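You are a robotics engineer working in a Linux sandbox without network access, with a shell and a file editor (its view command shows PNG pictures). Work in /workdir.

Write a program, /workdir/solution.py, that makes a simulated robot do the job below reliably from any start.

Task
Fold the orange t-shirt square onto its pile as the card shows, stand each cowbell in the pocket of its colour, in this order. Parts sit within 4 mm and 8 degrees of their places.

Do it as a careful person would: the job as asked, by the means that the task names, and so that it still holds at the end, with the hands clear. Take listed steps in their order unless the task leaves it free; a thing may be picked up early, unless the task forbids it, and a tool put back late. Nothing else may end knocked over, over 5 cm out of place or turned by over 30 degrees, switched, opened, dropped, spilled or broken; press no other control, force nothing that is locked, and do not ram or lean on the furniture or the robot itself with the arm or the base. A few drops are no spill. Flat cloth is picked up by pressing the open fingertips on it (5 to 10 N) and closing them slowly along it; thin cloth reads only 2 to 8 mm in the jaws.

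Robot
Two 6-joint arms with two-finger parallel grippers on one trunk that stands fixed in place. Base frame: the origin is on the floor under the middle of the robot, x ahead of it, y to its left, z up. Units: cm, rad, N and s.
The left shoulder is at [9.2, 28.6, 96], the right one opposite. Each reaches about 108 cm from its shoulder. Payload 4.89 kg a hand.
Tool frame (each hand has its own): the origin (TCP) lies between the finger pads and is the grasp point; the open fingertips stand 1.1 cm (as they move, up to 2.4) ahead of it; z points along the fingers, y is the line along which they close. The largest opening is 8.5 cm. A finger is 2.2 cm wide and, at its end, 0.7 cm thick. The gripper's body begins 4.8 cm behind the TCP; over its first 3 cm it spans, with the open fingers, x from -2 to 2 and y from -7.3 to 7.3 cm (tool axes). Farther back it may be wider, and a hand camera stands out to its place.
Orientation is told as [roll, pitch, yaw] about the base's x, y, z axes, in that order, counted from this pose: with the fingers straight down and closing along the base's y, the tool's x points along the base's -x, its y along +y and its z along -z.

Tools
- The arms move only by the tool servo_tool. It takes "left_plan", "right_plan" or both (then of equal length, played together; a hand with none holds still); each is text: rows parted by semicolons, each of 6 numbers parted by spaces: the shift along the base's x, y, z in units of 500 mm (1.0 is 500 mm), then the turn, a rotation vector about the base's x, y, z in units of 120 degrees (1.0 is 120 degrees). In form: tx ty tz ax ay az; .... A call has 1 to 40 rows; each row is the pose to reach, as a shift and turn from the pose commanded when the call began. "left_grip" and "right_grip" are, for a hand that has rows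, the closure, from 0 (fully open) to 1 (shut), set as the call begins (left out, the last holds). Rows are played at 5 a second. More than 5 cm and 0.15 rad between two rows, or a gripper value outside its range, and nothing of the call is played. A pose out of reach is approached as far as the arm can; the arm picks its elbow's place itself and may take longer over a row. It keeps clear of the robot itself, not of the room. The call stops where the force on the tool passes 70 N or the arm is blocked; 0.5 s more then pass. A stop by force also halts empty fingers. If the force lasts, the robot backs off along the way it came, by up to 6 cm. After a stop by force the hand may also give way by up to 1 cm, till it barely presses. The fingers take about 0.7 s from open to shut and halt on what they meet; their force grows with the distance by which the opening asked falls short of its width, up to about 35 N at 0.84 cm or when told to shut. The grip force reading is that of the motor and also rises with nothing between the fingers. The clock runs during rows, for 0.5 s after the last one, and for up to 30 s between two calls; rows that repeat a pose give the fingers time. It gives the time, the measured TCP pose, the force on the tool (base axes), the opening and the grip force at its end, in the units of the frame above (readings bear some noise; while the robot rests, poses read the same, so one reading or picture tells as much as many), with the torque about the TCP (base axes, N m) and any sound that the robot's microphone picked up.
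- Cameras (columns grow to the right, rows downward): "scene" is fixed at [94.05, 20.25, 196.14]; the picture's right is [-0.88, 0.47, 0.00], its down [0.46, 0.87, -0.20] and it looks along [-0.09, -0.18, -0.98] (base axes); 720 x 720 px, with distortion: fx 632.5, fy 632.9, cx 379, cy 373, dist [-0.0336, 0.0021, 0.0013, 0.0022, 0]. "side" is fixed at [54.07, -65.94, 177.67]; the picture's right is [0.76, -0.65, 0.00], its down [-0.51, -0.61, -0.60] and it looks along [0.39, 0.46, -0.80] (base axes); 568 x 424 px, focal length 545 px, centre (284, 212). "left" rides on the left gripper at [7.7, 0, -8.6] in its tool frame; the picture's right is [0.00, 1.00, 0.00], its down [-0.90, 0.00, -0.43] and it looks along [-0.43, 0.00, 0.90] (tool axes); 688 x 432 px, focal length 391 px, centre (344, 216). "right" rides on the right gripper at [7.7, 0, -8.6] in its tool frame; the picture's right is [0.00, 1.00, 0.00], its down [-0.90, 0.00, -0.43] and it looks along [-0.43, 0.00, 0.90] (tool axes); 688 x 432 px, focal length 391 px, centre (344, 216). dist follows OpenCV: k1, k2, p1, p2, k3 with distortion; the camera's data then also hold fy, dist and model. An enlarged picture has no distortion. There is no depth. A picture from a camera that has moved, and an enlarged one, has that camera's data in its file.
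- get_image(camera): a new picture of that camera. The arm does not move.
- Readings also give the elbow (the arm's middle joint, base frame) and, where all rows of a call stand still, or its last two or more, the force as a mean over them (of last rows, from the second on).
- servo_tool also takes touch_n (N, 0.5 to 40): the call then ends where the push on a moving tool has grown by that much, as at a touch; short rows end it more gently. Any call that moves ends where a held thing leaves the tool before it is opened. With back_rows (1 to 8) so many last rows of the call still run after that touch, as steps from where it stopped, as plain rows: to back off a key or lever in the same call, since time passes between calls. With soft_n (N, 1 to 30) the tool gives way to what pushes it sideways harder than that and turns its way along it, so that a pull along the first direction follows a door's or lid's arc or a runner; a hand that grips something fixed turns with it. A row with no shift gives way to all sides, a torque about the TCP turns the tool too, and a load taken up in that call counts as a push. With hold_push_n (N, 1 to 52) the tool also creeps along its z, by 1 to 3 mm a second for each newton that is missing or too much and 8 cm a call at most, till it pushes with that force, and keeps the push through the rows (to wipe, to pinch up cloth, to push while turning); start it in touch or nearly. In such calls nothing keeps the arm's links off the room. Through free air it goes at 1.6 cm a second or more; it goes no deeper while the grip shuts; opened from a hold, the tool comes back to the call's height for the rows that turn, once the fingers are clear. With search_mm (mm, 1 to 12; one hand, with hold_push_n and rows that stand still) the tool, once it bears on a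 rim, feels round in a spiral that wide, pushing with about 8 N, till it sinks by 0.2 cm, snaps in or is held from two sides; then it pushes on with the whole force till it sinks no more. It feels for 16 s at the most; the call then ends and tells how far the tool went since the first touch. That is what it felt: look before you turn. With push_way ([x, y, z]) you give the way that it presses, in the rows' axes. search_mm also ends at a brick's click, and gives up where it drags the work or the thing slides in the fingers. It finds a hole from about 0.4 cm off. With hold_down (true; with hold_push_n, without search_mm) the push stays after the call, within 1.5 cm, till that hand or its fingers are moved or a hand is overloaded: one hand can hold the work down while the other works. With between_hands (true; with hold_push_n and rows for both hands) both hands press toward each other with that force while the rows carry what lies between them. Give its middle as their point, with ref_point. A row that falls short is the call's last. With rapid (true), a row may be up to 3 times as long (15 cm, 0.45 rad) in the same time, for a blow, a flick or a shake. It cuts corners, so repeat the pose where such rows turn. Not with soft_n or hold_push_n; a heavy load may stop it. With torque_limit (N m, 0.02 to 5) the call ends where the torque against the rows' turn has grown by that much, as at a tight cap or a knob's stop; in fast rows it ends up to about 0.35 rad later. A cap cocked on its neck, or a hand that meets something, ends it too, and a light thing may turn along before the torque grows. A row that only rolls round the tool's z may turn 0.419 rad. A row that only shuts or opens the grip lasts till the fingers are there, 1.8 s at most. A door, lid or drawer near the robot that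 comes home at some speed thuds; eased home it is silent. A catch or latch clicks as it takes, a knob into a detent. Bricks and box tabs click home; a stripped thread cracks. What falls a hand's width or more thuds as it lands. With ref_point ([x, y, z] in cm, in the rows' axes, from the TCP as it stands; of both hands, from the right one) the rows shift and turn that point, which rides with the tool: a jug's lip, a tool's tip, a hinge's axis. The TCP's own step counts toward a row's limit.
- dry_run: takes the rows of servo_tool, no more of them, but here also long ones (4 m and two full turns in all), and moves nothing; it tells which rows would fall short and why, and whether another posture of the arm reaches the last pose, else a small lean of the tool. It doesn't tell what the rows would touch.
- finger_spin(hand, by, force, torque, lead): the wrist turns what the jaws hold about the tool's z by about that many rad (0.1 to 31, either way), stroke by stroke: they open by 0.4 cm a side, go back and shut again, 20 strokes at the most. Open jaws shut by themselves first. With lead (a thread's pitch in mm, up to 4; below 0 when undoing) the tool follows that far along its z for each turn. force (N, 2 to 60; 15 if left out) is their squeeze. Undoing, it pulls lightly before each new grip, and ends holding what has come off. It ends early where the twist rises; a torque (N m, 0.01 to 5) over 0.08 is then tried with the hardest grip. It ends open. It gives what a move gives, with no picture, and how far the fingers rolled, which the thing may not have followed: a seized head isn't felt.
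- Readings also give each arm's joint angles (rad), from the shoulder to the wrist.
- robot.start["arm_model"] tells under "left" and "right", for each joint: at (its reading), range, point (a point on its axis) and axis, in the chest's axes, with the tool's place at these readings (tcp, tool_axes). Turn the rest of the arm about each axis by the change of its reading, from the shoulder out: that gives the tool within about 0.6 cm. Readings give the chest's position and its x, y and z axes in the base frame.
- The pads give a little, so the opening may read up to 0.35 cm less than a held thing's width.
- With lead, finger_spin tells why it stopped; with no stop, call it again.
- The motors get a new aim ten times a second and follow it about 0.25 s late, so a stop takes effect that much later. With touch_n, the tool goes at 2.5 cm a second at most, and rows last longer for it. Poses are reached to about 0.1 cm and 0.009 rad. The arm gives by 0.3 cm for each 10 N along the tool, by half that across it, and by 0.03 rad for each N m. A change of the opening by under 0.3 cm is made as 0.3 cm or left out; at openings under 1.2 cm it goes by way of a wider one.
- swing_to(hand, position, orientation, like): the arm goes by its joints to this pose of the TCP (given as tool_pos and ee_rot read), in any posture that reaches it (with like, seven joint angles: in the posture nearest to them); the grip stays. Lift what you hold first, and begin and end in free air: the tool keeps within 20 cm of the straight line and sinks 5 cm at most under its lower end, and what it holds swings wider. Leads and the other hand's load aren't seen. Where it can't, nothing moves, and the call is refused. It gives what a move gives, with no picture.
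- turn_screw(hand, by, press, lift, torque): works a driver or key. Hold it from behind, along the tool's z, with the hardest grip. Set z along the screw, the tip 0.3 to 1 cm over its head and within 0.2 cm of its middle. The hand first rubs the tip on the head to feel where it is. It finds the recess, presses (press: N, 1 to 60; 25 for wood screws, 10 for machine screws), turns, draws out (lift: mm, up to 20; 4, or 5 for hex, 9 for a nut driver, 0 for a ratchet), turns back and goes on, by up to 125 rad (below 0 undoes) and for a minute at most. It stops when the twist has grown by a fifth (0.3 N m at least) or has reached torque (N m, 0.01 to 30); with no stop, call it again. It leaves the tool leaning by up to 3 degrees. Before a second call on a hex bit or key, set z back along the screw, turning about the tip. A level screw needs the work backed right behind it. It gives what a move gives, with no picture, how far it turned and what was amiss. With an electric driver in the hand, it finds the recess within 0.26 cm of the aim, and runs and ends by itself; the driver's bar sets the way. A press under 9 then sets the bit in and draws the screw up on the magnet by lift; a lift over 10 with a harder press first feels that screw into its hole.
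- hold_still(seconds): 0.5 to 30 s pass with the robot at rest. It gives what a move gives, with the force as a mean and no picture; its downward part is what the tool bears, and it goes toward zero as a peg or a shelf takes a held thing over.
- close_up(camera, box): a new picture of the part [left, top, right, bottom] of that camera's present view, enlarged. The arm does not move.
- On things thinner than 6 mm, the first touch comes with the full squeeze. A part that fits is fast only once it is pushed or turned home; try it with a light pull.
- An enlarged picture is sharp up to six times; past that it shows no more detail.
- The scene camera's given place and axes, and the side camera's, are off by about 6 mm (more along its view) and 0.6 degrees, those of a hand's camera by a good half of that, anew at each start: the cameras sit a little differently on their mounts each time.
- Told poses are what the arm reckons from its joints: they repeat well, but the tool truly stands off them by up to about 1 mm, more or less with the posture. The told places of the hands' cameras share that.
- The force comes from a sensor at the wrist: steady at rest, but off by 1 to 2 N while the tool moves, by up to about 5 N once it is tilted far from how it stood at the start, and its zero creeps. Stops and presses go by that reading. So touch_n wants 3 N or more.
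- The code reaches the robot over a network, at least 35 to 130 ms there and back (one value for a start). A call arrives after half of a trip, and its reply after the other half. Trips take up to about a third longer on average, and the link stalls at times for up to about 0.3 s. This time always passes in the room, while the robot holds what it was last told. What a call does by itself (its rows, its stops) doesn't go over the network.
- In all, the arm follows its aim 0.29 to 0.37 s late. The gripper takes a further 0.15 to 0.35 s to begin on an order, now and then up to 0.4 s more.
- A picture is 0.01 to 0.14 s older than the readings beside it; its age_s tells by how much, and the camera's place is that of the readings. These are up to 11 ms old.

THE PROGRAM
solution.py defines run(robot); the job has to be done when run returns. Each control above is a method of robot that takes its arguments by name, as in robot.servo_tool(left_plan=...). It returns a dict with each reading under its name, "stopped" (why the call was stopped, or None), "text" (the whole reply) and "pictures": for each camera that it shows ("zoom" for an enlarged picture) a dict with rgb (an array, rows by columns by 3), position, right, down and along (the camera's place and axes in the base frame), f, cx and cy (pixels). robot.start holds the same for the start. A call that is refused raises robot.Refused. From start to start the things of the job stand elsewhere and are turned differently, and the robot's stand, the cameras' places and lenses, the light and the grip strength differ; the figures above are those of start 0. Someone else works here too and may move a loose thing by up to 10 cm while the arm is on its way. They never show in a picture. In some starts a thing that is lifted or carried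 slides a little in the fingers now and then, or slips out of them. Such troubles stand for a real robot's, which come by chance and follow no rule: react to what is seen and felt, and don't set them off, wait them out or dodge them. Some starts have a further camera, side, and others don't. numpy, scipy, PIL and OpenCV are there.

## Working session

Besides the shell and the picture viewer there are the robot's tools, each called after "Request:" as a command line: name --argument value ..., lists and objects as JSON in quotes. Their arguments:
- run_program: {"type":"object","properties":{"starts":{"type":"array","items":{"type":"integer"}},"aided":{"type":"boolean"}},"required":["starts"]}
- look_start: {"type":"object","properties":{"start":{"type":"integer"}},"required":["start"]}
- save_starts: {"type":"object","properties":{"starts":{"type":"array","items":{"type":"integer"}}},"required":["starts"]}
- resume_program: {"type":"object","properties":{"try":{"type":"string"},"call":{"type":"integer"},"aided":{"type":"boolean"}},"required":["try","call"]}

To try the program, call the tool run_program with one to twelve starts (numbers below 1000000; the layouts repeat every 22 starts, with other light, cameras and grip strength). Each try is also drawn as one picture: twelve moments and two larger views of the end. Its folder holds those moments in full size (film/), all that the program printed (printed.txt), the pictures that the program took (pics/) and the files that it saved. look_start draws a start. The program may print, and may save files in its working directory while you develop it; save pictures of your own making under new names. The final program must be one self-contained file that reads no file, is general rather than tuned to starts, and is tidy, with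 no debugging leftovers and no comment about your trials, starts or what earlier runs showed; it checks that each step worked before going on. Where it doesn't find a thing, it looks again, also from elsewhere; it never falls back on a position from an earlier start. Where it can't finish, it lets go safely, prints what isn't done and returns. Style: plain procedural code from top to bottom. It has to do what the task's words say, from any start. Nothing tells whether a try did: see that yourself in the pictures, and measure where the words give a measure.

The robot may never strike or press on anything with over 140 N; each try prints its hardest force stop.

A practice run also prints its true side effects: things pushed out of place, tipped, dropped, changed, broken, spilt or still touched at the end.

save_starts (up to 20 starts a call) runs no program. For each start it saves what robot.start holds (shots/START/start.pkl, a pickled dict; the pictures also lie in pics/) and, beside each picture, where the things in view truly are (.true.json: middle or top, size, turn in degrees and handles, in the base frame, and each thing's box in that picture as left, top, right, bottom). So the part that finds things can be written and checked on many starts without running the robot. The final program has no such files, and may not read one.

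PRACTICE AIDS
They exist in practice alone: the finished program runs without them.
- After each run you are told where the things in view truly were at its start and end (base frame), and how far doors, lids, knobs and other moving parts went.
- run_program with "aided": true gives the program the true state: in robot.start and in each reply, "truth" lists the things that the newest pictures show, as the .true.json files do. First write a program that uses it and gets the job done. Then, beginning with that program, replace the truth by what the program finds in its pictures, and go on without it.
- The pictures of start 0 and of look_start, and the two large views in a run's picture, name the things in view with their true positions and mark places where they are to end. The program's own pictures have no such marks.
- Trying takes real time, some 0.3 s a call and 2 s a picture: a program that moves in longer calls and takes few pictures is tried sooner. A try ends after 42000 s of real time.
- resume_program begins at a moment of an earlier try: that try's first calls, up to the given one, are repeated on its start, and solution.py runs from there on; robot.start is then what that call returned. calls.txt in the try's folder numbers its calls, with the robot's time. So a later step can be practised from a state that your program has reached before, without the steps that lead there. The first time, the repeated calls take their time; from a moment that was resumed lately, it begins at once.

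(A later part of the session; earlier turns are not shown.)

```bash
cd /workdir && cat src/e_shirt.py
```

```text
# ---------------------------------------------------------------- pinching cloth

def level_grips(hand, tips, turn):
    """Ways to get the fingertips to a place, the cheapest first: leaned so that both stay about level, swung round if need be."""
    level, outward = bearing(np.cross(turn[:, 1], UP)), bearing(tips - state["shoulder"][hand])
    ways = []
    for swing, lean, tilt in itertools.product(range(-75, 76, 15), range(-72, 73, 6), (0, 6)):
        option = leaning(tilt, outward) @ about_z(swing) @ leaning(lean, level) @ turn
        if lean_of(option) < 50 and reaches(hand, tips_at(tips, tips[2], option), 1.3):
            ways.append((abs(swing) + abs(lean) / 2 + 3 * tilt + max(0, lean_of(option) - max(25, lean_of(turn))), option))
    return sorted(ways, key=lambda way: way[0])[:40]


def pinch_poses(grasps, widths):
    """The poses nearest to the wished-for grasps that the arms reach without meeting each other, or None."""
    choices = itertools.product(*(level_grips(hand, *grasp) for hand, grasp in grasps.items()))
    for choice in sorted(choices, key=lambda ways: sum(way[0] for way in ways)):
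        poses = {hand: tips_at(tips, tips[2] + 0.011 * lean_of(turn), turn, widths[hand])
                 for (hand, (tips, _)), (_, turn) in zip(grasps.items(), choice)}
        if least_gap([poses, {hand: raised(pose, 11) for hand, pose in poses.items()}]) > 3.1:
            return poses
    return None


def pinch(grasps, widths):
    """Presses open fingertips on the cloth and shuts them. A grasp is the point on the cloth and the hand's turn."""
    widths = dict(zip(grasps, widths))
    poses = pinch_poses(grasps, widths)
    if poses is None:
        raise Trouble("the shirt lies out of reach")
    travel({hand: shifted(pose, UP * 6) for hand, pose in poses.items()}, widths, hold=2)
    free = {hand: push_up(hand) for hand in poses}
    move_through([{hand: shifted(pose, UP * 1.5) for hand, pose in poses.items()}, poses], step=3, hold=2)
    for last in (False, False, False, True):
        lack = {hand: 7.0 - (push_up(hand) - free[hand]) for hand in poses}
        poses = {hand: shifted(pose, -UP * 0.03 * lack[hand]) for hand, pose in poses.items()}
        if last or max(lack.values()) < 5.5:
            break
        move_through([poses], hold=2)
    play({hand: [backed(pose, (tips_ahead(0) - tips_ahead(widths[hand])) * share) for share in (0.25, 0.5, 0.75, 1)]
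          for hand, pose in poses.items()}, dict.fromkeys(poses, 0.0))
    if max(opening(hand) for hand in poses) > 0.9:
        set_fingers(dict.fromkeys(poses, 0.0))
    if holds_cloth(poses):
        state["way back"] = [{hand: shifted(state["aim"][hand], UP) for hand in poses}]
        return True
    let_go(poses)
    return False


def holds_cloth(hands):
    return min(opening(hand) for hand in hands) >= 0.1


def let_go(hands, width=3.0):
    """Opens the fingers a little and draws them off the cloth."""
    play({hand: [shifted(state["aim"][hand], UP * 0.06 * row) for row in (1, 2, 3)] for hand in hands}, dict.fromkeys(hands, width))
    move_through([{hand: shifted(backed(state["aim"][hand], 4), UP * rise) for hand in hands} for rise in (2, 8)])


def draw_cloth(stations, step, hold=1):
    """Carries the held cloth through stations. If it is lost on the way, the hands take the rest back and let go."""
    hands = list(stations[0])
    if move_through(stations, step=step, hold=hold) and holds_cloth(hands):
        state["way back"] = stations[::-1] + state["way back"]
        return True
    passed = np.argmin([sum(np.linalg.norm(station[hand][0] - state["aim"][hand][0]) for hand in hands) for station in stations])
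    move_through(stations[:passed][::-1] + state["way back"], step=step)
    let_go(hands)
    return False


def fold_over(ends, flips, step=3.0, flatness=0.5):
    """Carries the held cloth in an arch to these points and lets go. The hands tip over with it, as far as they have room."""
    def arch(hand, flip):
        start, turn = tips_of(state["aim"][hand]), state["aim"][hand][1]
        way = ends[hand] - start
        while flip > 0 and lean_of(leaning(flip, bearing(-way)) @ turn) > 48:
            flip -= 3
        return [tips_at(start + way * share, start[2] + way[2] * share + 0.3 * (1 - share)
                        + 0.35 * np.linalg.norm(way) * abs(np.sin(np.pi * share)) ** flatness, leaning(flip * share, bearing(-way)) @ turn)
                for share in (0.04, 0.12, 0.25, 0.5, 0.75, 0.88, 0.96, 1.0)]

    options = [[dict(zip(ends, pair)) for pair in zip(*map(arch, ends, np.multiply(flips, shares)))]
               for shares in ((1, 1), (1, 0.5), (0.5, 1), (1, 0), (0, 1), (0, 0))]
    if not draw_cloth(max(options, key=lambda stations: min(4.0, least_gap(stations[3:]))), step):
        return False
    let_go(ends)
    return True


def press_and_slide(place, shift, height, force):
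    """Presses one hand's open fingertips on cloth of about this height and slides it along the table."""
    for lean, hand in itertools.product(range(0, 52, 3), HANDS[::-1]):
        outward = bearing(place + shift / 2 - state["shoulder"][hand][:2])
        start, turn = place - 2 * heading(outward), grip_turn(outward, lean)
        if all(reaches(hand, tips_at(end, height, turn, OPEN)) for end in (start, start + shift)):
            break
    else:
        raise Trouble("the cloth lies out of reach")
    travel({hand: tips_at(start, height + 3, turn, OPEN)}, {hand: OPEN})
    if not move(hand, [tips_at(start, 0, turn, OPEN)], step=0.5, touch_n=6):
        here = state["aim"][hand]
        slid = shifted(here, np.append(shift + 0.4 * unit(shift), 0))
        move(hand, [here] * 6 + [slid], step=1.8, hold=1, hold_push_n=force, push_way=[0, 0, -1])
    move(hand, [shifted(state["aim"][hand], UP * 8)], step=2)


# ---------------------------------------------------------------- the folding frame
# The shirt is folded in a frame of its own, given as origin and axes: x runs in from the table's edge, and y along
# that edge from the shirt's middle toward its hem. The frame is a mirrored one where the hem lies to the right.

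def hands_in(frame):
    """The hand on the hem's side and the hand on the collar's side."""
    return HANDS if np.linalg.det(frame[1]) > 0 else HANDS[::-1]


def table_point(frame, x, y, height=0.0):
    return frame[0] + frame[1] @ (x, y, height)


def placed(frame, pair):
    """A pair of poses in a folding frame, that on the hem's side first, as the hands' poses in the table's frame."""
    return {hand: (table_point(frame, *position), frame[1] @ turn * (1, np.linalg.det(frame[1]), 1))
            for hand, (position, turn) in zip(hands_in(frame), pair)}


def turned(yaw, forward=0.0, left=0.0):
    """Fingers closing across the bearing yaw, leaned to the left and then away from the table's edge."""
    return leaning(forward, 0) @ leaning(left, 90) @ grip_turn(yaw)


def look_at_shirt(frame, middle, half, height, distance=50):
    """The shirt's outline in a frame; it is sought from higher up and by the other hand if need be."""
    middle = table_point(frame, *middle)[:2]
    hand = nearer_hand(middle)
    for hand, more in ((hand, 0), (hand, 8), (HANDS[hand == "left"], 4)):
        outline = shirt_outline(look(middle, distance + more, 12, bearing(frame[1][:, 0]), hand), middle, half + 2 * more, height)
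        if outline is not None:
            return (outline - frame[0][:2]) @ frame[1][:2, :2]
    raise Trouble("the shirt cannot be found")


def check_size(outline, least, most, stage):
    size = np.ptp(outline, axis=0)
    if np.any(size < least) or np.any(size > most):
        raise Trouble("the shirt has not come to lie " + stage)


def edge_line(outline, axis, sign, low, high):
    """The straight line along one side of an outline, as its coordinate on an axis by the other coordinate."""
    marks = np.arange(low, high, 0.5)
    near = np.abs(outline[:, 1 - axis] - marks[:, None]) < 0.3
    kept = near.any(1)
    if kept.sum() < 6:
        raise Trouble("the shirt doesn't lie as it should")
    values = sign * np.where(near, sign * outline[:, axis], -np.inf).max(1)
    for _ in range(3):
        line = np.poly1d(np.polyfit(marks[kept], values[kept], 1))
        misses = np.abs(values - line(marks))
        kept = misses < max(0.3, np.percentile(misses[kept], 85))
    return line


def extreme(outline, toward):
    """The middle of the part of an outline that lies farthest toward a bearing."""
    ahead = outline @ heading(toward)
    return outline[ahead > ahead.max() - 0.4].mean(0)


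# ---------------------------------------------------------------- folding

def see_heap():
    """The outline of the loose shirt, seen from right above it."""
    for _ in range(3):
        middle = state["heap"].mean(0)
        heap = shirt_outline(look(middle, 38, 8, hand="right"), middle, 25, 0.8)
        if heap is None:
            survey_cloth()
            continue
        state["heap"] = heap
        if np.linalg.norm(heap.mean(0) - middle) < 6:
            return heap
    raise Trouble("the shirt cannot be found")


def spread_shirt(frame, handy):
    """Lifts the heap by a sleeve and the other shoulder, and draws it over the table's edge so that it lies open.

    A heap that lies beyond an arm's reach is first slid to the handy place.
    """
    def both(x, height, half, forward, inward=10):
        return placed(frame, [tips_at((x, side * half), height, turned(-90 * side, forward, -inward * side)) for side in (1, -1)])

    axis = None
    for _ in range(5):
        heap = see_heap()
        axis = heap_axis(heap) if axis is None else axis
        sleeve, shoulder = heap_ends(heap, axis)
        across = bearing(shoulder - sleeve)
        grasps = {"left": ((*sleeve, 0.1) + about_z(across) @ (2.2, -2.1, 0), grip_turn(across - 3.5, 15)),
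                  "right": ((*shoulder, 0.15) + about_z(across) @ (-1.3, 1.0, 0), grip_turn(across + 138.5, 15))}
        if pinch_poses(grasps, dict.fromkeys(HANDS, 5.0)) is None:
            shift = handy - heap.mean(0)
            press_and_slide(heap.mean(0), shift, 5.0, 8)
            state["heap"] = heap + shift
        elif pinch(grasps, (5.0, 5.0)) and draw_cloth([
                {hand: shifted(state["aim"][hand], UP * 18) for hand in HANDS}, both(8, 34, 22, 0, 20), both(-6, 32, 22, 0), both(-5, 24, 22, 0),
                both(12, 16, 22, 0), both(29, 11, 22, 20), both(29, 8, 21, 25), both(22, 1, 20, 25)], 4.2, 0):
            let_go(HANDS, 3.5)
            del state["heap"]
            return
    raise Trouble("the shirt cannot be picked up")


def lay_face_down(frame, front):
    """Lifts the shirt by one side, lays it face down along the table's edge and folds that side in, at x = front."""
    def held(pair):
        """A hand whose wrist would roll too far on the way holds the cloth the other way round."""
        return {hand: (position, turn @ about_z(180 * (abs(wrap(bearing(-frame[1][:, 1]) - bearing(frame[0] - state["shoulder"][hand]))) > 135)))
                for hand, (position, turn) in placed(frame, pair).items()}

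    def both(beyond, height, forward):
        """Both hands at this height; at beyond = 0 the crease lies in its place."""
        return held([tips_at((front + beyond - flap, 1 + half * side), height, turned(-90, forward)) for flap, side in zip(flaps, (1, -1))])

    for attempt in range(3):
        outline = look_at_shirt(frame, (18, 0), 30, 0.4)
        check_size(outline, (22, 38), (46, 54), "spread out")
        out = (outline[:, 1].max() + outline[:, 1].min()) / 2 + 13.8
        hem = extreme(outline[outline[:, 0] < outline[:, 0].min() + 9], 135) + (1.4 + 0.3 * attempt, -0.7 - 0.3 * attempt)
        shoulder = np.array([edge_line(outline, 0, 1, out - 3, out + 2)(out) - 1.8 - 0.4 * attempt, out])
        flaps, half = (5.7, 4.3), 19.5
        if not pinch(held([((*hem, 0.05), grip_turn(0, 33)), ((*shoulder, -0.05), grip_turn(0, 12))]), (3.5, 4.5)):
            continue
        stations = [{hand: shifted(state["aim"][hand], UP * 10) for hand in HANDS}]
        for share, height, spread in ((0.25, 23, 15), (0.6, 36, 16.5), (1.0, 44, 17)):
            middle = (hem + shoulder) / 2 * (1 - share) + np.array([18, 1]) * share
            apart, turn = spread * heading(180 - 90 * share), grip_turn(-90 * share)
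            stations.append(held([tips_at(middle + apart, height, leaning(25 * (1 - share), 0) @ turn),
                                  tips_at(middle - apart, height, leaning(20 * (1 - share), 45) @ turn)]))
        if not draw_cloth(stations + [both(15.6, 44, 0), both(37.6, 43, 55)], 4.1, 2):
            continue
        half += np.clip((4.0 - tension()) / 8, -1.3, 0.4)
        stations = [both(*station) for station in ((37.6, 43, 55), (38.6, 34.5, 55), (21.6, 17, 45), (4, 4, 45), (0, 1.3, 45))]
        ends = [table_point(frame, front + flaps[0], half - 0.3, 1.3), table_point(frame, front + flaps[1], 1 - half, 1.3)]
        if draw_cloth(stations, 4.1, 0) and fold_over(dict(zip(hands_in(frame), ends)), (85, 85), 2.0):
            return
    raise Trouble("the spread shirt cannot be picked up")


def fold_far_side(frame, front):
    """Folds the far side and its sleeve in, by the hem's corner and the sleeve's tip.

    The strip is made narrower than the pile, because the cloth springs open a little as it is handled.
    """
    for attempt in range(3):
        outline = look_at_shirt(frame, (front + 13.5, 0), 30, 0.4)
        check_size(outline, (23, 39), (40, 51), "face down with one side folded in")
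        collar, hem = outline[:, 1].min(), outline[:, 1].max()
        near = edge_line(outline, 0, -1, collar + 9, hem - 3)
        side = edge_line(outline, 0, 1, hem - 14, hem - 4.5)(hem - 2.5)
        hem = edge_line(outline, 1, 1, side - 13, side - 1.5)
        inset = 0.75 + 0.4 * attempt
        corner, tip = np.array([side - inset, hem(side - 1) - 1.3]), extreme(outline, 0) - (inset, 0)
        grasps = placed(frame, [((*corner, 0.0), grip_turn(-90)), ((*tip, -0.05), grip_turn(90))])
        if not pinch(grasps, (3.5, 3.5)):
            continue
        ends = {}
        for hand, place, width in zip(grasps, (corner, tip), FOLDED[1] - (2.2, 1.9)):
            closing = frame[1][:, :2].T @ state["aim"][hand][1][:, 1]
            held = place - 1.75 * closing * np.sign(closing[0]) - (0.5 * abs(closing[1]), 0)
            x = 2 * (near(held[1]) + width) - held[0]
            ends[hand] = table_point(frame, x, held[1] + (place is corner) * (hem(x) - hem(side - 1)) / 2, 1.4)
        if fold_over(ends, (45, 45)):
            return
    raise Trouble("the shirt's far side cannot be picked up")


def fold_in_half(frame):
    """Brings collar and hem together with the collar on top, which turns the print up."""
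    def strain(pair):
        """How badly the way to the hem suits the arms when the hands take the collar's corners in this order."""
        stations = [placed(frame, [tips_at((x, y + shift), 0, turn) for (x, y, _), turn in pair]) for shift in (0, 20, 40)]
        return max(extra_lean(hand, station[hand]) for station in stations for hand in HANDS) + 8 * max(0, 4 - least_gap(stations))

    for attempt in range(4):
        outline = look_at_shirt(frame, (13, 0), 28, 0.6, 46)
        check_size(outline, (14, 39), (24, 51), "in a strip")
        collar, hem = outline[:, 1].min(), outline[:, 1].max()
        near, far = edge_line(outline, 0, -1, collar + 9, hem - 3), edge_line(outline, 0, 1, collar + 16, hem - 3)
        middle, width = (near + far) / 2, 4.2 + 0.3 * attempt
        corners = [((x, outline[np.abs(outline[:, 0] - x) < 1.1, 1].min() - 0.7 + width / 2, 0.1), leaning(7, 90) @ grip_turn(0, lean))
                   for x, lean in ((far(collar + 3) - 1.9, 8), (near(collar + 3) + 2.6 + 0.3 * attempt, 38))]
        pair = min(corners, corners[::-1], key=strain)
        if not pinch(placed(frame, pair), (width, width)):
            continue
        ends = {}
        for hand, ((x, y, _), _) in zip(hands_in(frame), pair):
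            end = hem + 1.1 - (y + width / 2 - collar)
            ends[hand] = table_point(frame, x + middle(end) - middle(y), end, 2.4)
        if fold_over(ends, (42, 42), flatness=0.8):
            return
    raise Trouble("the shirt's collar cannot be picked up")


# ---------------------------------------------------------------- onto the pile

def find_pile():
    for distance in (42, 54):
        middle = state["pile"][0]
        pile = pile_rectangle(look(middle, distance, 8, hand="right"), middle, PILE_HEIGHT)
        if pile is not None:
            state["pile"] = pile
            if np.linalg.norm(pile[0] - middle) < 5:
                return
    if pile is None:
        raise Trouble("the pile cannot be found")


def fetch_pile(goal):
    for _ in range(3):
        if np.linalg.norm(goal - state["pile"][0]) < 1.5:
            return
        press_and_slide(state["pile"][0], goal - state["pile"][0], PILE_HEIGHT, 18)
        state["pile"] = goal, *state["pile"][1:]
        find_pile()
    if np.linalg.norm(goal - state["pile"][0]) > 4.0:
        raise Trouble("the pile does not slide to where it should")


def push_stroke(goal):
    """A hand and its poses for pushing the pile toward a goal, by the side that suits best, or None if none can be reached.

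    The fingertips skim the table, so that they don't ride up on the pile's soft edge. As the collar end is
    not pushed, a way that slants far toward the fold is met by turning the pile a little.
    """
    middle, yaw, half = state["pile"]
    way = (goal - middle) / (1 + np.linalg.norm(goal - middle) // 33)
    for side in sorted((0, 90, -90), key=lambda side: abs(wrap(bearing(way) - yaw - side)) + 30 * (side == 0))[:2]:
        inward, (depth, breadth) = yaw + side, half[::-1] if side else half
        inward += side / 90 * np.clip(side / 90 * wrap(bearing(way) - inward) - 24, 0, 12)
        slant = np.clip(wrap(bearing(way) - inward), -34, 34)
        shift = way @ heading(inward + slant) * heading(inward + slant)
        aside = np.clip(depth * np.tan(np.radians(slant)), 6 - breadth, breadth - 6)
        contact = middle - (depth + 1.2) * heading(inward) - aside * heading(inward + 90)
        places = [contact - 4.3 * heading(inward), contact, contact + shift, contact + shift - 3 * heading(inward)]
        for swing, lean, hand in itertools.product((0, 5), (28, 34, 40, 45), HANDS[::-1]):
            turn = leaning(swing, bearing(contact - state["shoulder"][hand][:2])) @ grip_turn(inward, lean)
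            poses = [tips_at(place, 0.1 + 0.018 * lean + 0.08 * swing, turn, OPEN) for place in places]
            if way @ heading(inward) > 1.0 and all(reaches(hand, pose, 0.8) for pose in poses):
                return hand, poses
    return None


def push_pile_back(goal):
    """Pushes the pile by the side of its lowest shirt, so that the loose one on top rides along undisturbed."""
    for _ in range(6):
        stroke = push_stroke(goal)
        if stroke is None or np.linalg.norm(goal - state["pile"][0]) < 1.4:
            break
        hand, poses = stroke
        travel({hand: shifted(poses[0], UP * 3)}, {hand: OPEN})
        move(hand, poses, step=1.3)
        state["pile"] = state["pile"][0] + (poses[2][0] - poses[1][0])[:2], *state["pile"][1:]
        state["pile"] = rectangle_of(stack_outline(), state["pile"][1])[0], *state["pile"][1:]
    if np.linalg.norm(goal - state["pile"][0]) > 4.5:
        print("Not done: the pile is not back in its place.")


def holding(grips, lying, ahead, height, tip_over):
    """Both hands with the folded shirt. The grips are places and turns in the frame of a shirt that lies so."""
    middle, yaw = lying[:2]
    return {hand: tips_at(middle + about_z(yaw)[:2, :2] @ (place + (ahead, 0)), height, leaning(tip_over, yaw) @ about_z(yaw) @ turn)
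            for hand, (place, turn) in grips.items()}


def way_to_pile(grips, packet, pile):
    """The stations that take the folded shirt up by its fold and round, and those that lay it on the pile, open end first."""
    length = packet[2][0] - np.mean([place[0] for place, _ in grips.values()])
    clear, beyond, tip_over = PILE_HEIGHT + length + 2.5, length + 3.5, 40
    lift = [holding(grips, packet, *station) for station in ((0, 3, 5), (2, 10, 0), (4, clear, 0))]
    for share in (0.25, 0.5, 0.75, 1.0):
        lying = packet[0] + (pile[0] - packet[0]) * share, packet[1] + wrap(pile[1] - packet[1]) * share
        lift.append(holding(grips, lying, 4 + (beyond - 4) * share ** 2, clear, tip_over * share ** 2))
    lay = [holding(grips, pile, ahead, PILE_HEIGHT + height, tip_over) for ahead, height in (
        (beyond, length), (beyond - 2, length - 3), (0.5 * length + 1, 0.5 * length - 0.5), (2.5, 3.2), (-1.3, 1.9))]
    return lift, lay


def choose_grips(places, packet, pile):
    """The strain on the arms, and the grips at these places on the fold, for the hands' leans that suit the way best."""
    def stations(grips):
        lift, lay = way_to_pile(grips, packet, pile)
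        return [holding(grips, packet, -2, 0.3, 8), *lift[2::2], lay[-1], {hand: backed(pose, 4) for hand, pose in lay[-1].items()}]

    def strain(hand, grip):
        poses = [station[hand] for station in stations({hand: grip})]
        rolls = np.array([posture(hand, pose)[1] for pose in poses])
        twisted = np.abs(rolls).max() > 160 or np.abs(np.diff(rolls)).max() > 120
        return 99 * twisted + sum(max(0, 1.5 - posture(hand, pose)[0]) for pose in poses) + lean_of(grip[1]) / 40

    options = []
    for hand, place in places.items():
        grips = [(place, leaning(lean, -90 * SIDE[hand]) @ grip_turn(yaw)) for lean in (-10, 0, 12, 24, 36) for yaw in (90, -90)]
        options.append([(strain(hand, grip), grip) for grip in grips])
    best = (np.inf,)
    for (left_strain, left), (right_strain, right) in sorted(itertools.product(*options), key=lambda pair: pair[0][0] + pair[1][0]):
        if left_strain + right_strain < best[0]:
            grips = {"left": left, "right": right}
            best = min(best, (left_strain + right_strain + 4 * max(0, 4.2 - least_gap(stations(grips))), grips), key=lambda way: way[0])
    return best


def pile_berth(packet):
    """The place to which the pile is slid, clear of the folded shirt, for both hands to reach it."""
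    home, yaw, half = state["pile"]
    room = packet[0] - 2 * heading(packet[1]), packet[1], packet[2] + (3.2, 2.0)
    nearest = np.array([max(packet[0][0] - 17, -1.5 - box(np.zeros(2), yaw, half, 0)[:, 0].min()), home[1]])
    while to_rectangle(slab(nearest + (0, 0.5), yaw, half, 0)[:, :2], *room).min() > 0 and nearest[1] < packet[0][1]:
        nearest += (0, 0.5)
    places = {hand: np.array([3.3 - packet[2][0], (packet[2][1] - 2.2) * side]) for hand, side in SIDE.items()}
    berths = np.linspace(nearest, home, 9)
    strains = np.array([choose_grips(places, packet, (berth, yaw))[0] for berth in berths])
    return berths[strains < strains.min() + 0.4][-1]


def see_packet(middle, yaw):
    """Notes the folded shirt's rectangle, and returns its outline in that: x points to the collar."""
    outline = look_at_shirt((np.zeros(3), np.eye(3)), middle, 20, 1.0, 42)
    middle, yaw, _ = state["packet"] = rectangle_of(outline, yaw)
    outline = (outline - middle) @ about_z(yaw)[:2, :2]
    check_size(outline, FOLDED - 4, FOLDED + 6, "folded in half")
    return outline


def lift_onto_pile(frame):
    """Pinches the folded shirt at both ends of its fold, lifts it so that it hangs, and lays it on the pile.

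    The side that was folded in first opens a little as it hangs, so it is aimed to lie a little inside the pile's edge.
    """
    middle, yaw, _ = state["pile"]
    target = middle + (0.1 - 0.5 * np.linalg.det(frame[1])) * heading(yaw + 90), yaw
    for attempt in range(3):
        outline = see_packet(*state["packet"][:2])
        packet, depth = state["packet"], 3.3 + 0.5 * attempt
        fold = edge_line(outline, 0, -1, 3 - packet[2][1], packet[2][1] - 3)
        places = {}
        for hand, side in SIDE.items():
            across = edge_line(outline, 1, side, fold(0) + 2, fold(0) + 9)(fold(0) + 3) - 2.2 * side
            places[hand] = np.array([fold(across) + depth, across])
        grips, width = choose_grips(places, packet, target)[1], depth + 0.8
        if pinch({hand: (tips_of(pose), pose[1]) for hand, pose in holding(grips, packet, -width / 2, 0.15, 10).items()}, (width, width)):
            lift, lay = way_to_pile(grips, packet, target)
            if draw_cloth(lift, 2.6, 3) and draw_cloth(lay, 1.6):
                let_go(HANDS)
                del state["packet"]
                return
    raise Trouble("the folded shirt cannot be lifted onto its pile")


def stack_outline():
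    """The outline of the pile with the shirt on it."""
    middle = state["pile"][0]
    for distance in (42, 54):
        view = plan_view(look(middle, distance, 8, hand="right"), middle, 30, PILE_HEIGHT + 0.5, 5)
        parts = blobs(opened(cloth_mask(view), 7), 200 * 25)
        if parts:
            return outline_of(view, parts[0])
    raise Trouble("the pile cannot be found")


def overhang():
    """How far the shirt stands out beyond the pile's sides or collar end, the place where it does, and the bearing inward from there."""
    middle, yaw, half = state["pile"]
    outline = stack_outline()
    out, outward = max((((outline - middle) @ heading(yaw + turn)).max() - edge, yaw + turn)
                       for turn, edge in ((90, half[1]), (-90, half[1]), (0, half[0] + 0.7)))
    return out, extreme(outline, outward), outward + 180


def square_up():
    """Nudges in, with shut fingers, what stands out over the pile. Returns how far the shirt still stands out."""
    for last in (False, False, False, True):
        out, place, inward = overhang()
        if last or out < 1.5:
            return out
        along = (place - state["pile"][0]) @ heading(inward + 90)
        place = place - (along - np.clip(along, -7.5, 7.5)) * heading(inward + 90)
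        ways = [(hand, [tips_at(place + ahead * heading(inward), PILE_HEIGHT - 0.9, grip_turn(inward + turn)) for ahead in (-3.0, out - 1.5, -2.5)])
                for hand in HANDS for turn in (0, 180)]
        hand, poses = min(ways, key=lambda way: extra_lean(way[0], way[1][0]) + awkwardness(way[0], way[1][0]))
        travel({hand: shifted(poses[0], UP * 5)}, {hand: 0.0})
        move(hand, poses, step=0.8)


def put_on_pile(frame):
    """Fetches the pile to where both hands reach it, lays the folded shirt on it and pushes it back."""
    see_packet(table_point(frame, 12, 10)[:2], bearing(frame[1][:, 1]))
    find_pile()
    home = state["pile"][0]
    fetch_pile(pile_berth(state["packet"]))
    lift_onto_pile(frame)
    out = square_up()
    push_pile_back(home)
    if out > 2.5:
        print("Not done well: the shirt stands out over its pile by %.1f cm." % out)
```

```bash
cd /workdir && cat src/b_see.py src/c_find.py
```

```text
# ---------------------------------------------------------------- pictures

def in_table_frame(picture, camera):
    """A picture's data in the table's frame. A hand's camera is placed by what it saw of its fingers."""
    shot = dict(picture, camera=camera, position=state["axes"].T @ (picture["position"] - state["origin"]))
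    for name in ("right", "down", "along"):
        shot[name] = state["axes"].T @ picture[name]
    if camera in state["mount"]:
        position, turn = measured(camera)
        shot["position"] = position + turn @ state["mount"][camera]
    return shot


def take(camera):
    """A new picture from a hand. Its first ones also calibrate that camera."""
    picture = state["robot"].get_image(camera=camera)["pictures"][camera]
    if camera not in state["mount"] and opening(camera) > OPEN - 0.2:
        note_mount(camera, picture)
    if camera not in state["tint"]:
        note_tint(in_table_frame(picture, camera), (30, -60), (28, 58))
    return in_table_frame(picture, camera)


def pixels(shot, points):
    """Where points fall in a picture, as column and row."""
    ray = points - shot["position"]
    depth = np.maximum(ray @ shot["along"], 1e-3)
    x, y = np.clip(ray @ shot["right"] / depth, -3, 3), np.clip(ray @ shot["down"] / depth, -3, 3)
    if shot.get("dist") is not None:
        k1, k2, p1, p2, k3 = shot["dist"]
        r2 = x * x + y * y
        gain = 1 + k1 * r2 + k2 * r2 ** 2 + k3 * r2 ** 3
        x, y = x * gain + 2 * p1 * x * y + p2 * (r2 + 2 * x * x), y * gain + p1 * (r2 + 2 * y * y) + 2 * p2 * x * y
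    return np.stack([shot["f"] * x + shot["cx"] - 0.5, shot.get("fy", shot["f"]) * y + shot["cy"] - 0.5], -1)


def plan_view(shot, middle, half, height=0.0, scale=6):
    """A picture redrawn as a map of the plane at this height; x runs down the rows, y along the columns."""
    half = np.broadcast_to(half, 2)
    axes = [middle[i] - half[i] + np.arange(int(2 * half[i] * scale) + 1) / scale for i in (0, 1)]
    places = np.stack(np.meshgrid(*axes, indexing="ij"), -1)
    where = pixels(shot, np.dstack([places, np.full(places.shape[:2], height)])).astype(np.float32)
    clear = np.ones(shot["rgb"].shape[:2], np.uint8)
    if shot["camera"] in HANDS:
        for side in (-1, 1):
            fingers = np.array([(0.28, 0.25), (0.32, 0.13), (0.44, 0.13), (0.72, 0.38), (1.0, 0.44), (1.0, 0.6), (0.42, 0.6)])
            cv2.fillPoly(clear, [(fingers * (side, 1) * shot["f"] + (shot["cx"], shot["cy"])).astype(np.int32)], 0)
    rgb = cv2.remap(cv2.GaussianBlur(shot["rgb"], (0, 0), 0.8), where, None, cv2.INTER_LINEAR)
    logs = np.log(rgb.astype(np.float32) + 3)
    eye = shot["position"]
    return {"rgb": rgb, "places": places, "scale": scale, "light": logs.mean(-1),
            "behind": eye[:2] + (places - eye[:2]) * eye[2] / (eye[2] - height),
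            "seen": cv2.remap(clear, where, None, cv2.INTER_NEAREST) > 0,
            "chroma": logs[..., ::2] - logs[..., 1:2] - state["tint"].get(shot["camera"], 0.0)}


def note_tint(shot, middle, half):
    """Takes the table top, the bluest large thing in view, as a camera's colour reference."""
    state["tint"].pop(shot["camera"], None)
    view = plan_view(shot, middle, half, scale=2)
    chroma = view["chroma"][view["seen"] & (view["light"] > np.log(45))]
    if len(chroma) < 100:
        raise Trouble("the table is not in view")
    blueness = 2 * chroma[:, 1] - chroma[:, 0]
    low, high = np.percentile(blueness, [85, 96])
    tint = np.median(chroma[(blueness >= low) & (blueness <= high)], 0)
    state["tint"][shot["camera"]] = np.median(chroma[np.linalg.norm(chroma - tint, axis=1) < 0.15], 0)


def opened(mask, size):
    disc = cv2.getStructuringElement(cv2.MORPH_ELLIPSE, (int(size) | 1, int(size) | 1))
    return cv2.morphologyEx(mask.astype(np.uint8), cv2.MORPH_OPEN, disc) > 0


def grown(mask, size):
    disc = cv2.getStructuringElement(cv2.MORPH_ELLIPSE, (int(size) | 1, int(size) | 1))
    return cv2.dilate(mask.astype(np.uint8), disc) > 0


def blobs(mask, least):
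    """The connected parts of a mask with at least so many pixels, largest first."""
    _, labels, stats, _ = cv2.connectedComponentsWithStats(mask.astype(np.uint8))
    return [labels == i + 1 for i in np.argsort(-stats[1:, 4]) if stats[i + 1, 4] >= least]


def edge_field(shot):
    """For each pixel the edge's strength (0 to 1) and its direction, as a vector at twice the angle."""
    if "edges" not in shot:
        logs = np.log(cv2.GaussianBlur(shot["rgb"].astype(np.float32), (0, 0), 1.1) + 12)
        light = logs.mean(-1, keepdims=True)
        channels = light + 2.0 * (logs - light)
        dx, dy = (cv2.Sobel(channels, -1, *order) / 8 for order in ((1, 0), (0, 1)))
        field = np.dstack([(dy * dy - dx * dx).mean(-1), (-2 * dx * dy).mean(-1)])
        strength = np.linalg.norm(field, axis=-1, keepdims=True) ** 0.5 + 1e-6
        shot["edges"] = field / strength / (strength + 0.05)
    return shot["edges"]


def edge_match(shot, outline, shifts):
    """How well an outline, under each of the shifts, lies on the picture's edges."""
    ends = pixels(shot, outline)
    run = (ends[:, 1] - ends[:, 0]) @ (1, 1j)
    way = run ** 2 / (np.abs(run) ** 2 + 1e-9)
    weight = np.abs(run) * np.all((ends[:, 0] > 0) & (ends[:, 0] < shot["rgb"].shape[1::-1]), 1)
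    weight /= max(weight.sum(), 0.4 * np.abs(run).sum())
    found = cv2.remap(edge_field(shot), pixels(shot, outline.mean(1) + shifts[:, None]).astype(np.float32), None, cv2.INTER_LINEAR)
    return found[..., 0] @ (way.real * weight) + found[..., 1] @ (way.imag * weight)


def grid(span, step, dimensions=2):
    marks = np.arange(-round(span / step), round(span / step) + 1) * step
    return np.stack(np.meshgrid(*[marks] * dimensions, *[[0.0]] * (3 - dimensions)), -1).reshape(-1, 3)


def best_fit(shot, outline_at, place, yaws, span, step):
    """The score, place and yaw at which an outline fits best, searched first widely and then finely."""
    best = (-1.0, place, 0.0)
    for _ in range(3):
        shifts = grid(span, step)
        for yaw in yaws:
            scores = edge_match(shot, outline_at(place, yaw), shifts)
            if scores.max() > best[0]:
                best = scores.max(), place + shifts[np.argmax(scores), :2], yaw
        score, place, yaw = best
        span, step, yaws = step, step / 2.5, yaw + (yaws[1] - yaws[0]) * np.array([-0.8, -0.4, 0, 0.4, 0.8])
        best = (-1.0, place, yaw)
    return score, place, yaw


def note_mount(hand, picture):
    """Finds where a hand's camera really sits, from the edges of the open fingers in its picture."""
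    turn = state["axes"] @ measured(hand)[1]
    shot = dict(picture, position=CAMERA_MOUNT, **{name: turn.T @ picture[name] for name in ("right", "down", "along")})
    lines = ([(1.1, 4.44, 1.0), (1.1, 4.44, -2.65)], [(1.1, 4.96, 1.0), (1.1, 4.96, -2.65), (1.1, 4.44, -2.65)],
             [(1.1, 4.96, 1.1), (1.1, 4.26, 1.1)], [(-1.0, 4.26, 0.6), (-1.0, 4.26, -1.85)],
             [(0.8, 4.26, 1.02), (-0.7, 4.26, 1.02)])
    outline = np.vstack([pieces(np.multiply(line, (1, side, 1))) for line in lines for side in (-1, 1)])
    shift = np.zeros(3)
    for span, step in ((1.2, 0.1), (0.14, 0.02)):
        shifts = shift + grid(span, step, 3)
        scores = edge_match(shot, outline, shifts)
        shift = shifts[np.argmax(scores)]
    if scores.max() > 0.5:
        state["mount"][hand] = CAMERA_MOUNT - shift


def look_pose(hand, place, distance, slant=15.0, yaw=None):
    """A pose whose camera sees the place from this distance, in the picture's free upper half."""
    if yaw is None:
        yaw = bearing(place - state["shoulder"][hand][:2])
    for slant in np.arange(slant, 60, 3):
        turn = grip_turn(yaw, slant - 17)
        eye = np.array([*(place - distance * np.sin(np.radians(slant)) * heading(yaw)),
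                        distance * np.cos(np.radians(slant))])
        pose = eye - turn @ CAMERA_MOUNT, turn
        if posture(hand, pose)[0] > 1.5:
            break
    return pose


def look(place, distance, slant=15.0, yaw=None, hand=None):
    """A picture of a place, by default from the nearer hand; the other hand gets out of the way."""
    place = np.asarray(place, float)
    hand = hand or nearer_hand(place)
    travel({hand: look_pose(hand, place, distance, slant, yaw)}, {hand: OPEN})
    return take(hand)


# ---------------------------------------------------------------- the table

def top_and_rim(view):
    """The table's blue top, and whatever is as warm in colour as its wooden rim."""
    top = view["seen"] & (np.linalg.norm(view["chroma"], axis=-1) < 0.2) & (view["light"] > np.log(30))
    return opened(top, 1.5 * view["scale"]), view["seen"] & (view["chroma"][..., 0] > 0.3)


def table_edge(view, axis):
    """Where the table's front edge (axis 0) or left end (axis 1) lies, and how many cm of it show."""
    top, rim = top_and_rim(view)
    inward, gap = (1, -1)[axis], round(0.6 * view["scale"])
    counts = (np.roll(top, -inward * gap, axis) & np.roll(rim, inward * gap, axis)).sum(1 - axis)
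    counts[:gap + 1] = counts[-gap - 1:] = 0
    best = np.argmax(counts)
    near = slice(max(best - 2 * gap, 0), best + 2 * gap + 1)
    offsets = view["places"].mean(1 - axis)[near, axis]
    return np.average(offsets, weights=counts[near] + 1e-6) - inward * TABLE_RIM, counts[best] / view["scale"]


def set_frame(corner, angle):
    state["origin"], state["axes"] = np.array([*corner, TABLE_TOP]), about_z(angle)
    state["shoulder"] = {hand: state["axes"].T @ ((6.0, 42.0 * SIDE[hand], 96.0) - state["origin"]) for hand in HANDS}
    state["aim"] = {hand: measured(hand) for hand in HANDS}


def shift_frame(shift):
    set_frame((state["origin"] + state["axes"] @ (*shift, 0))[:2], bearing(state["axes"][:, 0]))


def find_table(picture):
    """Sets the frame roughly, from the scene camera's picture. Tells whether the table's corner was found."""
    set_frame((0.0, 0.0), 0.0)
    shot = in_table_frame(picture, "scene")
    note_tint(shot, (85, -15), (55, 75))
    view = plan_view(shot, (90, -15), (75, 115), scale=3)
    top, rim = top_and_rim(view)
    edges = view["places"][grown(top, 3) & ~top & grown(rim, 5)]

    def sharpness(angle):
        return sum(np.sum(np.histogram(edges @ heading(angle + turn), np.arange(-220, 220, 0.7))[0] ** 2.0)
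                   for turn in (0, 90))

    angle = max(np.arange(0, 90, 0.25), key=sharpness)
    spread = view["places"][blobs(top, 1)[0]]
    set_frame((0.0, 0.0), min(angle, angle - 90, key=lambda depth: np.std(spread @ heading(depth))))
    view = plan_view(in_table_frame(picture, "scene"), (45, -10), (75, 110), scale=4)
    (front, front_length), (end, end_length) = table_edge(view, 0), table_edge(view, 1)
    shift_frame((front, end))
    return front_length > 30 and end_length > 11



def on_table(places, margin=0.0):
    middle = np.array([TABLE_DEPTH, -TABLE_WIDTH]) / 2
    return to_rectangle(places, middle, 0.0, np.abs(middle)) < -margin


def nearest_colour(chroma, names):
    """For each chroma, the index of the name that it resembles most."""
    return np.linalg.norm(chroma[..., None, :] - np.array([CHROMA[name] for name in names]), axis=-1).argmin(-1)


def spanned(shot, points):
    """The part of a picture that these points span."""
    mask = np.zeros(shot["rgb"].shape[:2], np.uint8)
    cv2.fillConvexPoly(mask, cv2.convexHull(pixels(shot, points).astype(np.int32)), 1)
    return mask > 0


def chroma_in(shot, mask):
    rgb = shot["rgb"][mask] + 3.0
    return np.log(rgb[:, ::2] / rgb[:, 1:2]) - state["tint"][shot["camera"]]


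def main_chroma(chroma):
    """The colour of a set of pixels. The palest of them, the glare, don't count."""
    vivid = chroma[np.argsort(-np.linalg.norm(chroma, axis=1))[:len(chroma) // 2 + 1]]
    return np.median(vivid, 0) if len(vivid) else np.zeros(2)


# ---------------------------------------------------------------- finding the board

def box(middle, yaw, half, height):
    corners = np.array([(1, 1), (-1, 1), (-1, -1), (1, -1)]) * half @ about_z(yaw)[:2, :2].T + middle
    return np.column_stack([corners, np.full(4, height)])


def pocket_place(board, index):
    return board[0] + (index - 2) * POCKET_PITCH * heading(board[1] + 90)


def board_outline(place, yaw):
    lines = [box(place, yaw, BOARD_HALF, POCKET_FLOOR)]
    for index in range(5):
        lines += [box(pocket_place((place, yaw), index), yaw, half, POCKET_RIM) for half in ((2.4, 1.79), (2.0, 1.42))]
    return np.vstack([pieces(line, True, 0.5) for line in lines])


def fit_board(shot, board, span):
    """The board's middle and yaw (across its length) near a guess, or None."""
    score, place, yaw = best_fit(shot, board_outline, board[0], board[1] + np.arange(-3, 4) * 2.0, span, 0.2)
    return (place, yaw) if score > 0.33 else None


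def spot_board(shot):
    """Searches a picture for the board, a bar that is not coloured like the table. Also tells whether both its ends show."""
    view = plan_view(shot, (30, -45), (40, 55), 2.0, 2)
    odd = (view["seen"] & on_table(view["places"], -1) & (np.linalg.norm(view["chroma"], axis=-1) > 0.22)).astype(np.float32)
    window = grid(16, 0.5)[:, 1::-1].reshape(65, 65, 2)
    best = (0.0,)
    for yaw in range(0, 180, 5):
        gap = to_rectangle(window, np.zeros(2), yaw, BOARD_HALF)
        inside, around = gap < -0.3, (gap > 0.5) & (gap < 2.5)
        scores = cv2.filter2D(odd, -1, (inside / inside.sum() - around / around.sum()).astype(np.float32))
        if scores.max() > best[0]:
            best = scores.max(), view["places"].reshape(-1, 2)[scores.argmax()], yaw
    board = fit_board(shot, best[1:], 2.0) if best[0] > 0.5 else None
    return board, board is not None and view["seen"][to_rectangle(view["places"], *board, BOARD_HALF + (0, 3)) < 0].mean() > 0.96


def pocket_colours(shot, board):
    """The pockets' colours along the board, or None unless they are the five of the bells."""
    floors = [spanned(shot, box(pocket_place(board, index), board[1], (1.5, 1.0), 2.1)) for index in range(5)]
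    names = [COLOURS[nearest_colour(main_chroma(chroma_in(shot, floor)), COLOURS)] for floor in floors]
    return names if len(set(names)) == 5 else None


# ---------------------------------------------------------------- finding the bells

def bell_rings():
    """Points on the bell's mouth, shoulder and crown; x is its long side and z runs up to its loop."""
    angles = np.radians(np.arange(0, 360, 15))
    oval = np.column_stack([np.sign(part) * np.abs(part) ** 0.59 for part in (np.cos(angles), np.sin(angles))] + [np.ones(24)])
    return np.vstack([oval * ring for ring in ((1.81, 1.25, 0.0), (1.42, 0.99, 4.0), (1.24, 0.88, 4.4))])


BELL_BODY = bell_rings()
BELL_LOOP = np.array([(-0.86, 0, 4.5), (-0.86, 0, 5.52), (-0.61, 0, 5.77), (0.61, 0, 5.77), (0.86, 0, 5.52), (0.86, 0, 4.5)])
# A bell rests on its mouth, its broad side or its narrow side: for each, its turn and the height of its mouth's middle.
RESTS = [(Rotation.from_euler("zy", angles, degrees=True).as_matrix(), height)
         for angles, height in (((0, 0), 0.0), ((90, 94), 1.25), ((0, 96), 1.81))]


def bell_pose(place, yaw, floor=0.0, rest=0):
    """The pose of the middle of the mouth of a bell that rests at this place."""
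    turn = about_z(yaw) @ RESTS[rest][0]
    return np.array([*(place - 2.95 * turn[:2, 2]), floor + RESTS[rest][1]]), turn


def bell_place(pose):
    return pose[0][:2] + 2.95 * pose[1][:2, 2]


def rest_of(pose):
    return int(np.argmax(np.abs(pose[1][2, ::-1])))


def floor_of(pose):
    return pose[0][2] - RESTS[rest_of(pose)][1]


def stands(pose):
    return rest_of(pose) == 0


def bell_outline(shot, pose):
    body, loop = (points @ pose[1].T + pose[0] for points in (BELL_BODY, BELL_LOOP))
    hull = cv2.convexHull(pixels(shot, body).astype(np.float32), returnPoints=False)[:, 0]
    wire = pieces(loop)
    across = np.cross(wire[:, 1] - wire[:, 0], wire[:, 0] - shot["position"])
    across = 0.15 * (across / np.linalg.norm(across, axis=1, keepdims=True))[:, None]
    crown = [pieces(body[-24:], True)] if stands(pose) else []
    return np.vstack([pieces(body[hull], True), wire + across, wire - across, *crown])


def shows_bell(shot, pose, colour):
    """Whether a bell's outline lies within the picture and is filled with this colour. Silver has to glint, against the table or the board."""
    core, body, halo = (spanned(shot, ((BELL_BODY - 2.2 * UP) * size + 2.2 * UP) @ pose[1].T + pose[0]) for size in (0.75, 1.15, 1.6))
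    if not core.any() or body[[0, -1]].any() or body[:, [0, -1]].any():
        return False
    inside, around = chroma_in(shot, core), halo & ~body
    filled = np.mean(nearest_colour(inside, CHROMA) == COLOURS.index(colour))
    if colour != "silver":
        return filled > 0.3 and nearest_colour(main_chroma(inside), CHROMA) == COLOURS.index(colour)
    ground = (np.linalg.norm(chroma_in(shot, around), axis=1) < 0.2) | spanned(shot, box(*state["board"], BOARD_HALF, POCKET_FLOOR))[around]
    return filled > 0.6 and ground.mean() > 0.4 and np.log(shot["rgb"][core] + 3.0).mean(1).std() > 0.2


def fit_resting(shot, place, span, floor, rest):
    score, place, yaw = best_fit(shot, lambda at, yaw: bell_outline(shot, bell_pose(at, yaw, floor, rest)),
                                 place, np.arange(0, 360 if rest else 180, 15.0), span, 0.2)
    return score, bell_pose(place, yaw, floor, rest)


def fit_bell(shot, place, span, floor=0.0, before=0):
    """The score and pose of the bell that fits best near a place; in doubt it rests as it did before."""
    fits = [fit_resting(shot, place, span, floor, rest) for rest in range(len(RESTS))]
    return max(fits, key=lambda fit: fit[0] * (1.0 if rest_of(fit[1]) == before else 0.85))


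def spot_bell(shot, colour, middle):
    """Searches the table round a place for a bell: tries its outline on each patch of its colour, and on the board if it has gone astray."""
    view = plan_view(shot, middle, (30, 40), 2.2, 4)
    free = ~grown(~view["seen"], 5) & on_table(view["places"], -1) & (to_rectangle(view["places"], *state["board"], BOARD_HALF) > 0.6)
    patches = nearest_colour(view["chroma"], CHROMA) == COLOURS.index(colour)
    if colour == "silver":
        ground = cv2.medianBlur((view["light"] * 40).astype(np.uint8), 31) / 40
        patches &= ~grown(opened(~patches, 3), 5)
        patches &= (np.abs(view["light"] - ground) > 0.25) | (view["chroma"][..., 0] > 0.13)
    patches = opened(patches & free, 2)
    density = cv2.GaussianBlur(patches.astype(np.float32), (0, 0), 6)
    seeds = [(view["places"][patch][density[patch].argmax()], 2.2, 0.0) for patch in blobs(grown(patches, 3), 18)[:5]]
    if colour in state["astray"]:
        seeds += [(pocket_place(state["board"], index), 3.0, POCKET_RIM - 0.3) for index in range(5)]
    before = rest_of(state["bells"][colour]) if colour in state["bells"] else 0
    fits = [fit_bell(shot, *seed, before) for seed in seeds]
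    # The bell's own pocket has its colour and much of its outline, so a fit there counts for less.
    fits = [(score - 0.08 * (np.linalg.norm(bell_place(pose) - pocket_pose(colour)[0][:2]) < 2), pose)
            for score, pose in fits if score > 0.34 and shows_bell(shot, pose, colour)]
    return max(fits, key=lambda fit: fit[0], default=(0.0, None))


# ---------------------------------------------------------------- finding cloth

def cloth_mask(view):
    """Where a view shows orange cloth, its print included."""
    red, blue, scale = view["chroma"][..., 0], view["chroma"][..., 1], view["scale"]
    inland = on_table(view["behind"], TABLE_RIM + 0.7) & view["seen"]
    warm = (red > 0.42) & (blue < -0.3) & (inland | (red + blue / 3 > 0.4))
    orange = opened(warm & view["seen"] & (nearest_colour(view["chroma"], ("cloth", "gold", "red")) == 0), 0.5 * scale)
    if orange.any():
        pale = (red > 0.25) & (red + blue > 0.04) & (view["light"] > np.median(view["light"][orange]) + 0.3)
        orange |= opened(pale, 0.4 * scale) & grown(orange, 6 * scale)
    gaps = ~grown(~grown(orange, 5 * scale), 5 * scale)
    printed = (np.linalg.norm(view["chroma"], axis=-1) > 0.17) & inland
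    return opened(orange | opened(gaps & printed, 0.5 * scale), 0.5 * scale)


def outline_of(view, mask):
    contour = max(cv2.findContours(mask.astype(np.uint8), cv2.RETR_EXTERNAL, cv2.CHAIN_APPROX_NONE)[0], key=len)[:, 0]
    return view["places"][contour[:, 1], contour[:, 0]]


def rectangle_of(outline, near_yaw=0.0):
    """The smallest rectangle round an outline as middle, yaw and half sizes; of its four yaws, the nearest."""
    yaw = near_yaw + wrap(cv2.minAreaRect(outline.astype(np.float32))[2] - near_yaw, 90)
    local = outline @ about_z(yaw)[:2, :2]
    return about_z(yaw)[:2, :2] @ (local.max(0) + local.min(0)) / 2, yaw, np.ptp(local, axis=0) / 2


def cloth_bodies(shot):
    """The outlines of the bulky pieces of cloth in a picture, largest first."""
    view = plan_view(shot, (21, -75), (24, 48), 3.0, 3)
    mask = cloth_mask(view)
    for hole in blobs(~mask, 1)[1:]:
        mask |= hole
    return [outline_of(view, part) for part in blobs(opened(mask, 9 * 3), 120 * 9)]


def shirt_outline(shot, middle, half, height):
    """The outline of the loose shirt, or None."""
    view = plan_view(shot, middle, half, height, 6)
    places = view["places"]
    apart = (to_rectangle(places, *state["pile"]) > 0.8) & (to_rectangle(places, *state["board"], BOARD_HALF) > 1.0)
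    parts = blobs(opened(cloth_mask(view) & apart, 7), 150 * 36)
    return outline_of(view, parts[0]) if parts else None


def heap_axis(outline):
    """The bearing across the heap from the corner of the sleeve that sticks out beside its deepest notch."""
    hull = np.sort(cv2.convexHull(outline.astype(np.float32), returnPoints=False)[:, 0])
    bays = [np.take(outline, range(a, b + 1), 0, mode="wrap") for a, b in zip(hull, [*hull[1:], hull[0] + len(outline)])]
    bay = max(bays, key=lambda points: to_segment(points, points[0], points[-1]).sum())
    middle = outline.mean(0)
    sleeve = max(bay[0], bay[-1], key=lambda end: wrap(bearing(end - middle) - bearing(bay.mean(0) - middle)))
    return bearing(middle - sleeve)


def heap_ends(outline, axis):
    """The sleeve's corner and the tip opposite to it."""
    return outline[np.argmin(outline @ heading(axis - 15))], outline[np.argmax(outline @ heading(axis + 12))]


def pile_rectangle(shot, middle, height):
    """The pile's top as a rectangle whose yaw points from the print to the collar, or None."""
    view = plan_view(shot, middle, 26, height - 0.8, 5)
    mask = cloth_mask(view)
    if "packet" in state:
        mask &= to_rectangle(view["behind"], *state["packet"]) > 0.3
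    for hole in blobs(~mask, 1)[1:]:
        mask |= hole
    parts = [rectangle_of(outline_of(view, part)) for part in blobs(opened(mask, 9 * 5), 250 * 25)]
    if not parts:
        return None
    middle, yaw, half = min(parts, key=lambda part: np.linalg.norm(part[0] - middle))
    inside = to_rectangle(view["places"], middle, yaw, half) < -1.5
    printed = view["places"][inside & (view["chroma"][..., 0] < 0.4)]
    yaws = yaw + np.array([0, 180]) + 90 * (half[1] > half[0])
    away = middle - printed.mean(0) if len(printed) else heading(0)
    return middle, wrap(max(yaws, key=lambda angle: away @ heading(angle))), np.sort(half)[::-1]


# ---------------------------------------------------------------- surveys

def examine_bell(colour, place):
    """The pose of a bell that has fallen. From one side a standing bell can look like a lying one, so two views have to agree."""
    outward = bearing(place - state["shoulder"][nearer_hand(place)][:2])
    shots = [look(place, 30, 20, outward + turn) for turn in (-45, 45)]
    to_board = to_rectangle(place, *state["board"], BOARD_HALF)
    options = []
    for floor, rest in itertools.product([0.0] * int(to_board > -2) + [POCKET_RIM - 0.3] * int(to_board < 2), range(len(RESTS))):
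        fits = [fit_resting(shot, place, 3.2, floor, rest) for shot in shots]
        scores = [score * (0.5 + 0.5 * shows_bell(shot, pose, colour)) for shot, (score, pose) in zip(shots, fits)]
        options.append((sum(scores) - 0.15 * min(2.0, np.linalg.norm(fits[0][1][0] - fits[1][1][0])), fits[np.argmax(scores)][1]))
    return max(options, key=lambda option: option[0])[1]


def survey(shot=None):
    """Finds the board and every bell that isn't in its pocket, from further viewpoints while one is missing or doubtful."""
    views = [((16, -24), 54, 0.0), ((42, -24), 50, 0.0), ((18, -56), 50, None), ((10, -12), 36, None),
             ((10, -38), 36, None), ((30, -12), 36, None), ((30, -38), 36, None), ((22, -85), 50, None)]
    if state["astray"]:
        views.insert(1, (state["board"][0], 34, None))
    board, unsearched = None, []
    fits = {colour: (0.0, None) for colour in COLOURS if colour not in state["seated"]}
    for index, (place, distance, yaw) in enumerate(views):
        if index or shot is None:
            shot = look(place, distance, yaw=yaw)
        unsearched.append((shot, place))
        if board is None:
            board, whole = spot_board(shot)
            if not whole or "pockets" not in state and not pocket_colours(shot, board):
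                if board is not None and index < 4:
                    views.insert(index + 1, (board[0], 44 + 3 * index, None))
                board = None
                continue
            note_board(shot, board)
        for (shot, place), colour in itertools.product(unsearched, fits):
            if fits[colour][0] < 0.43:
                fits[colour] = max(fits[colour], spot_bell(shot, colour, place), key=lambda fit: fit[0])
        unsearched = []
        if all(score > 0.43 - 0.02 * index for score, _ in fits.values()):
            break
    if board is None:
        raise Trouble("the board with the pockets cannot be found")
    state["bells"] = {colour: pocket_pose(colour) for colour in state["seated"]}
    for colour, (_, pose) in fits.items():
        if pose is not None:
            state["bells"][colour] = examine_bell(colour, bell_place(pose)) if colour in state["astray"] else pose


def note_board(shot, board):
    """Keeps the board's pose, always counted from the same end, and on first sight its home and its pockets' colours."""
    if "pockets" in state:
        board = board[0], state["board"][1] + wrap(board[1] - state["board"][1], 180)
    else:
        state["pockets"], state["board's home"] = pocket_colours(shot, board), board
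    state["board"] = board


def pocket_pose(colour):
    return bell_pose(pocket_place(state["board"], state["pockets"].index(colour)), state["board"][1], POCKET_FLOOR)


def survey_cloth():
    """Finds the pile and the loose shirt; the pile is the bigger of the two."""
    for place, distance in (((20, -80), 54), ((18, -70), 60), ((22, -95), 50)):
        bodies = cloth_bodies(look(place, distance, yaw=0.0, hand="right"))
        if len(bodies) >= 2:
            state["pile"], state["heap"] = rectangle_of(bodies[0]), bodies[1]
            return
    raise Trouble("the shirt and its pile cannot be found")


def first_survey():
    """Finds the table, puts the frame on its corner as a hand's camera sees it, and finds the things."""
    if not find_table(state["robot"].start["pictures"]["scene"]):
        travel({})
        if not find_table(state["robot"].get_image(camera="scene")["pictures"]["scene"]):
            raise Trouble("the table cannot be found")
    shot = look((16, -24), 54, yaw=0.0)
    edges = table_edge(plan_view(shot, (0, -25), (7, 22)), 0), table_edge(plan_view(shot, (22, 0), (18, 7)), 1)
    shift = np.array([offset if length > 12 else 0.0 for offset, length in edges])
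    shift_frame(shift)
    survey(dict(shot, position=shot["position"] - (*shift, 0)))
    survey_cloth()
```

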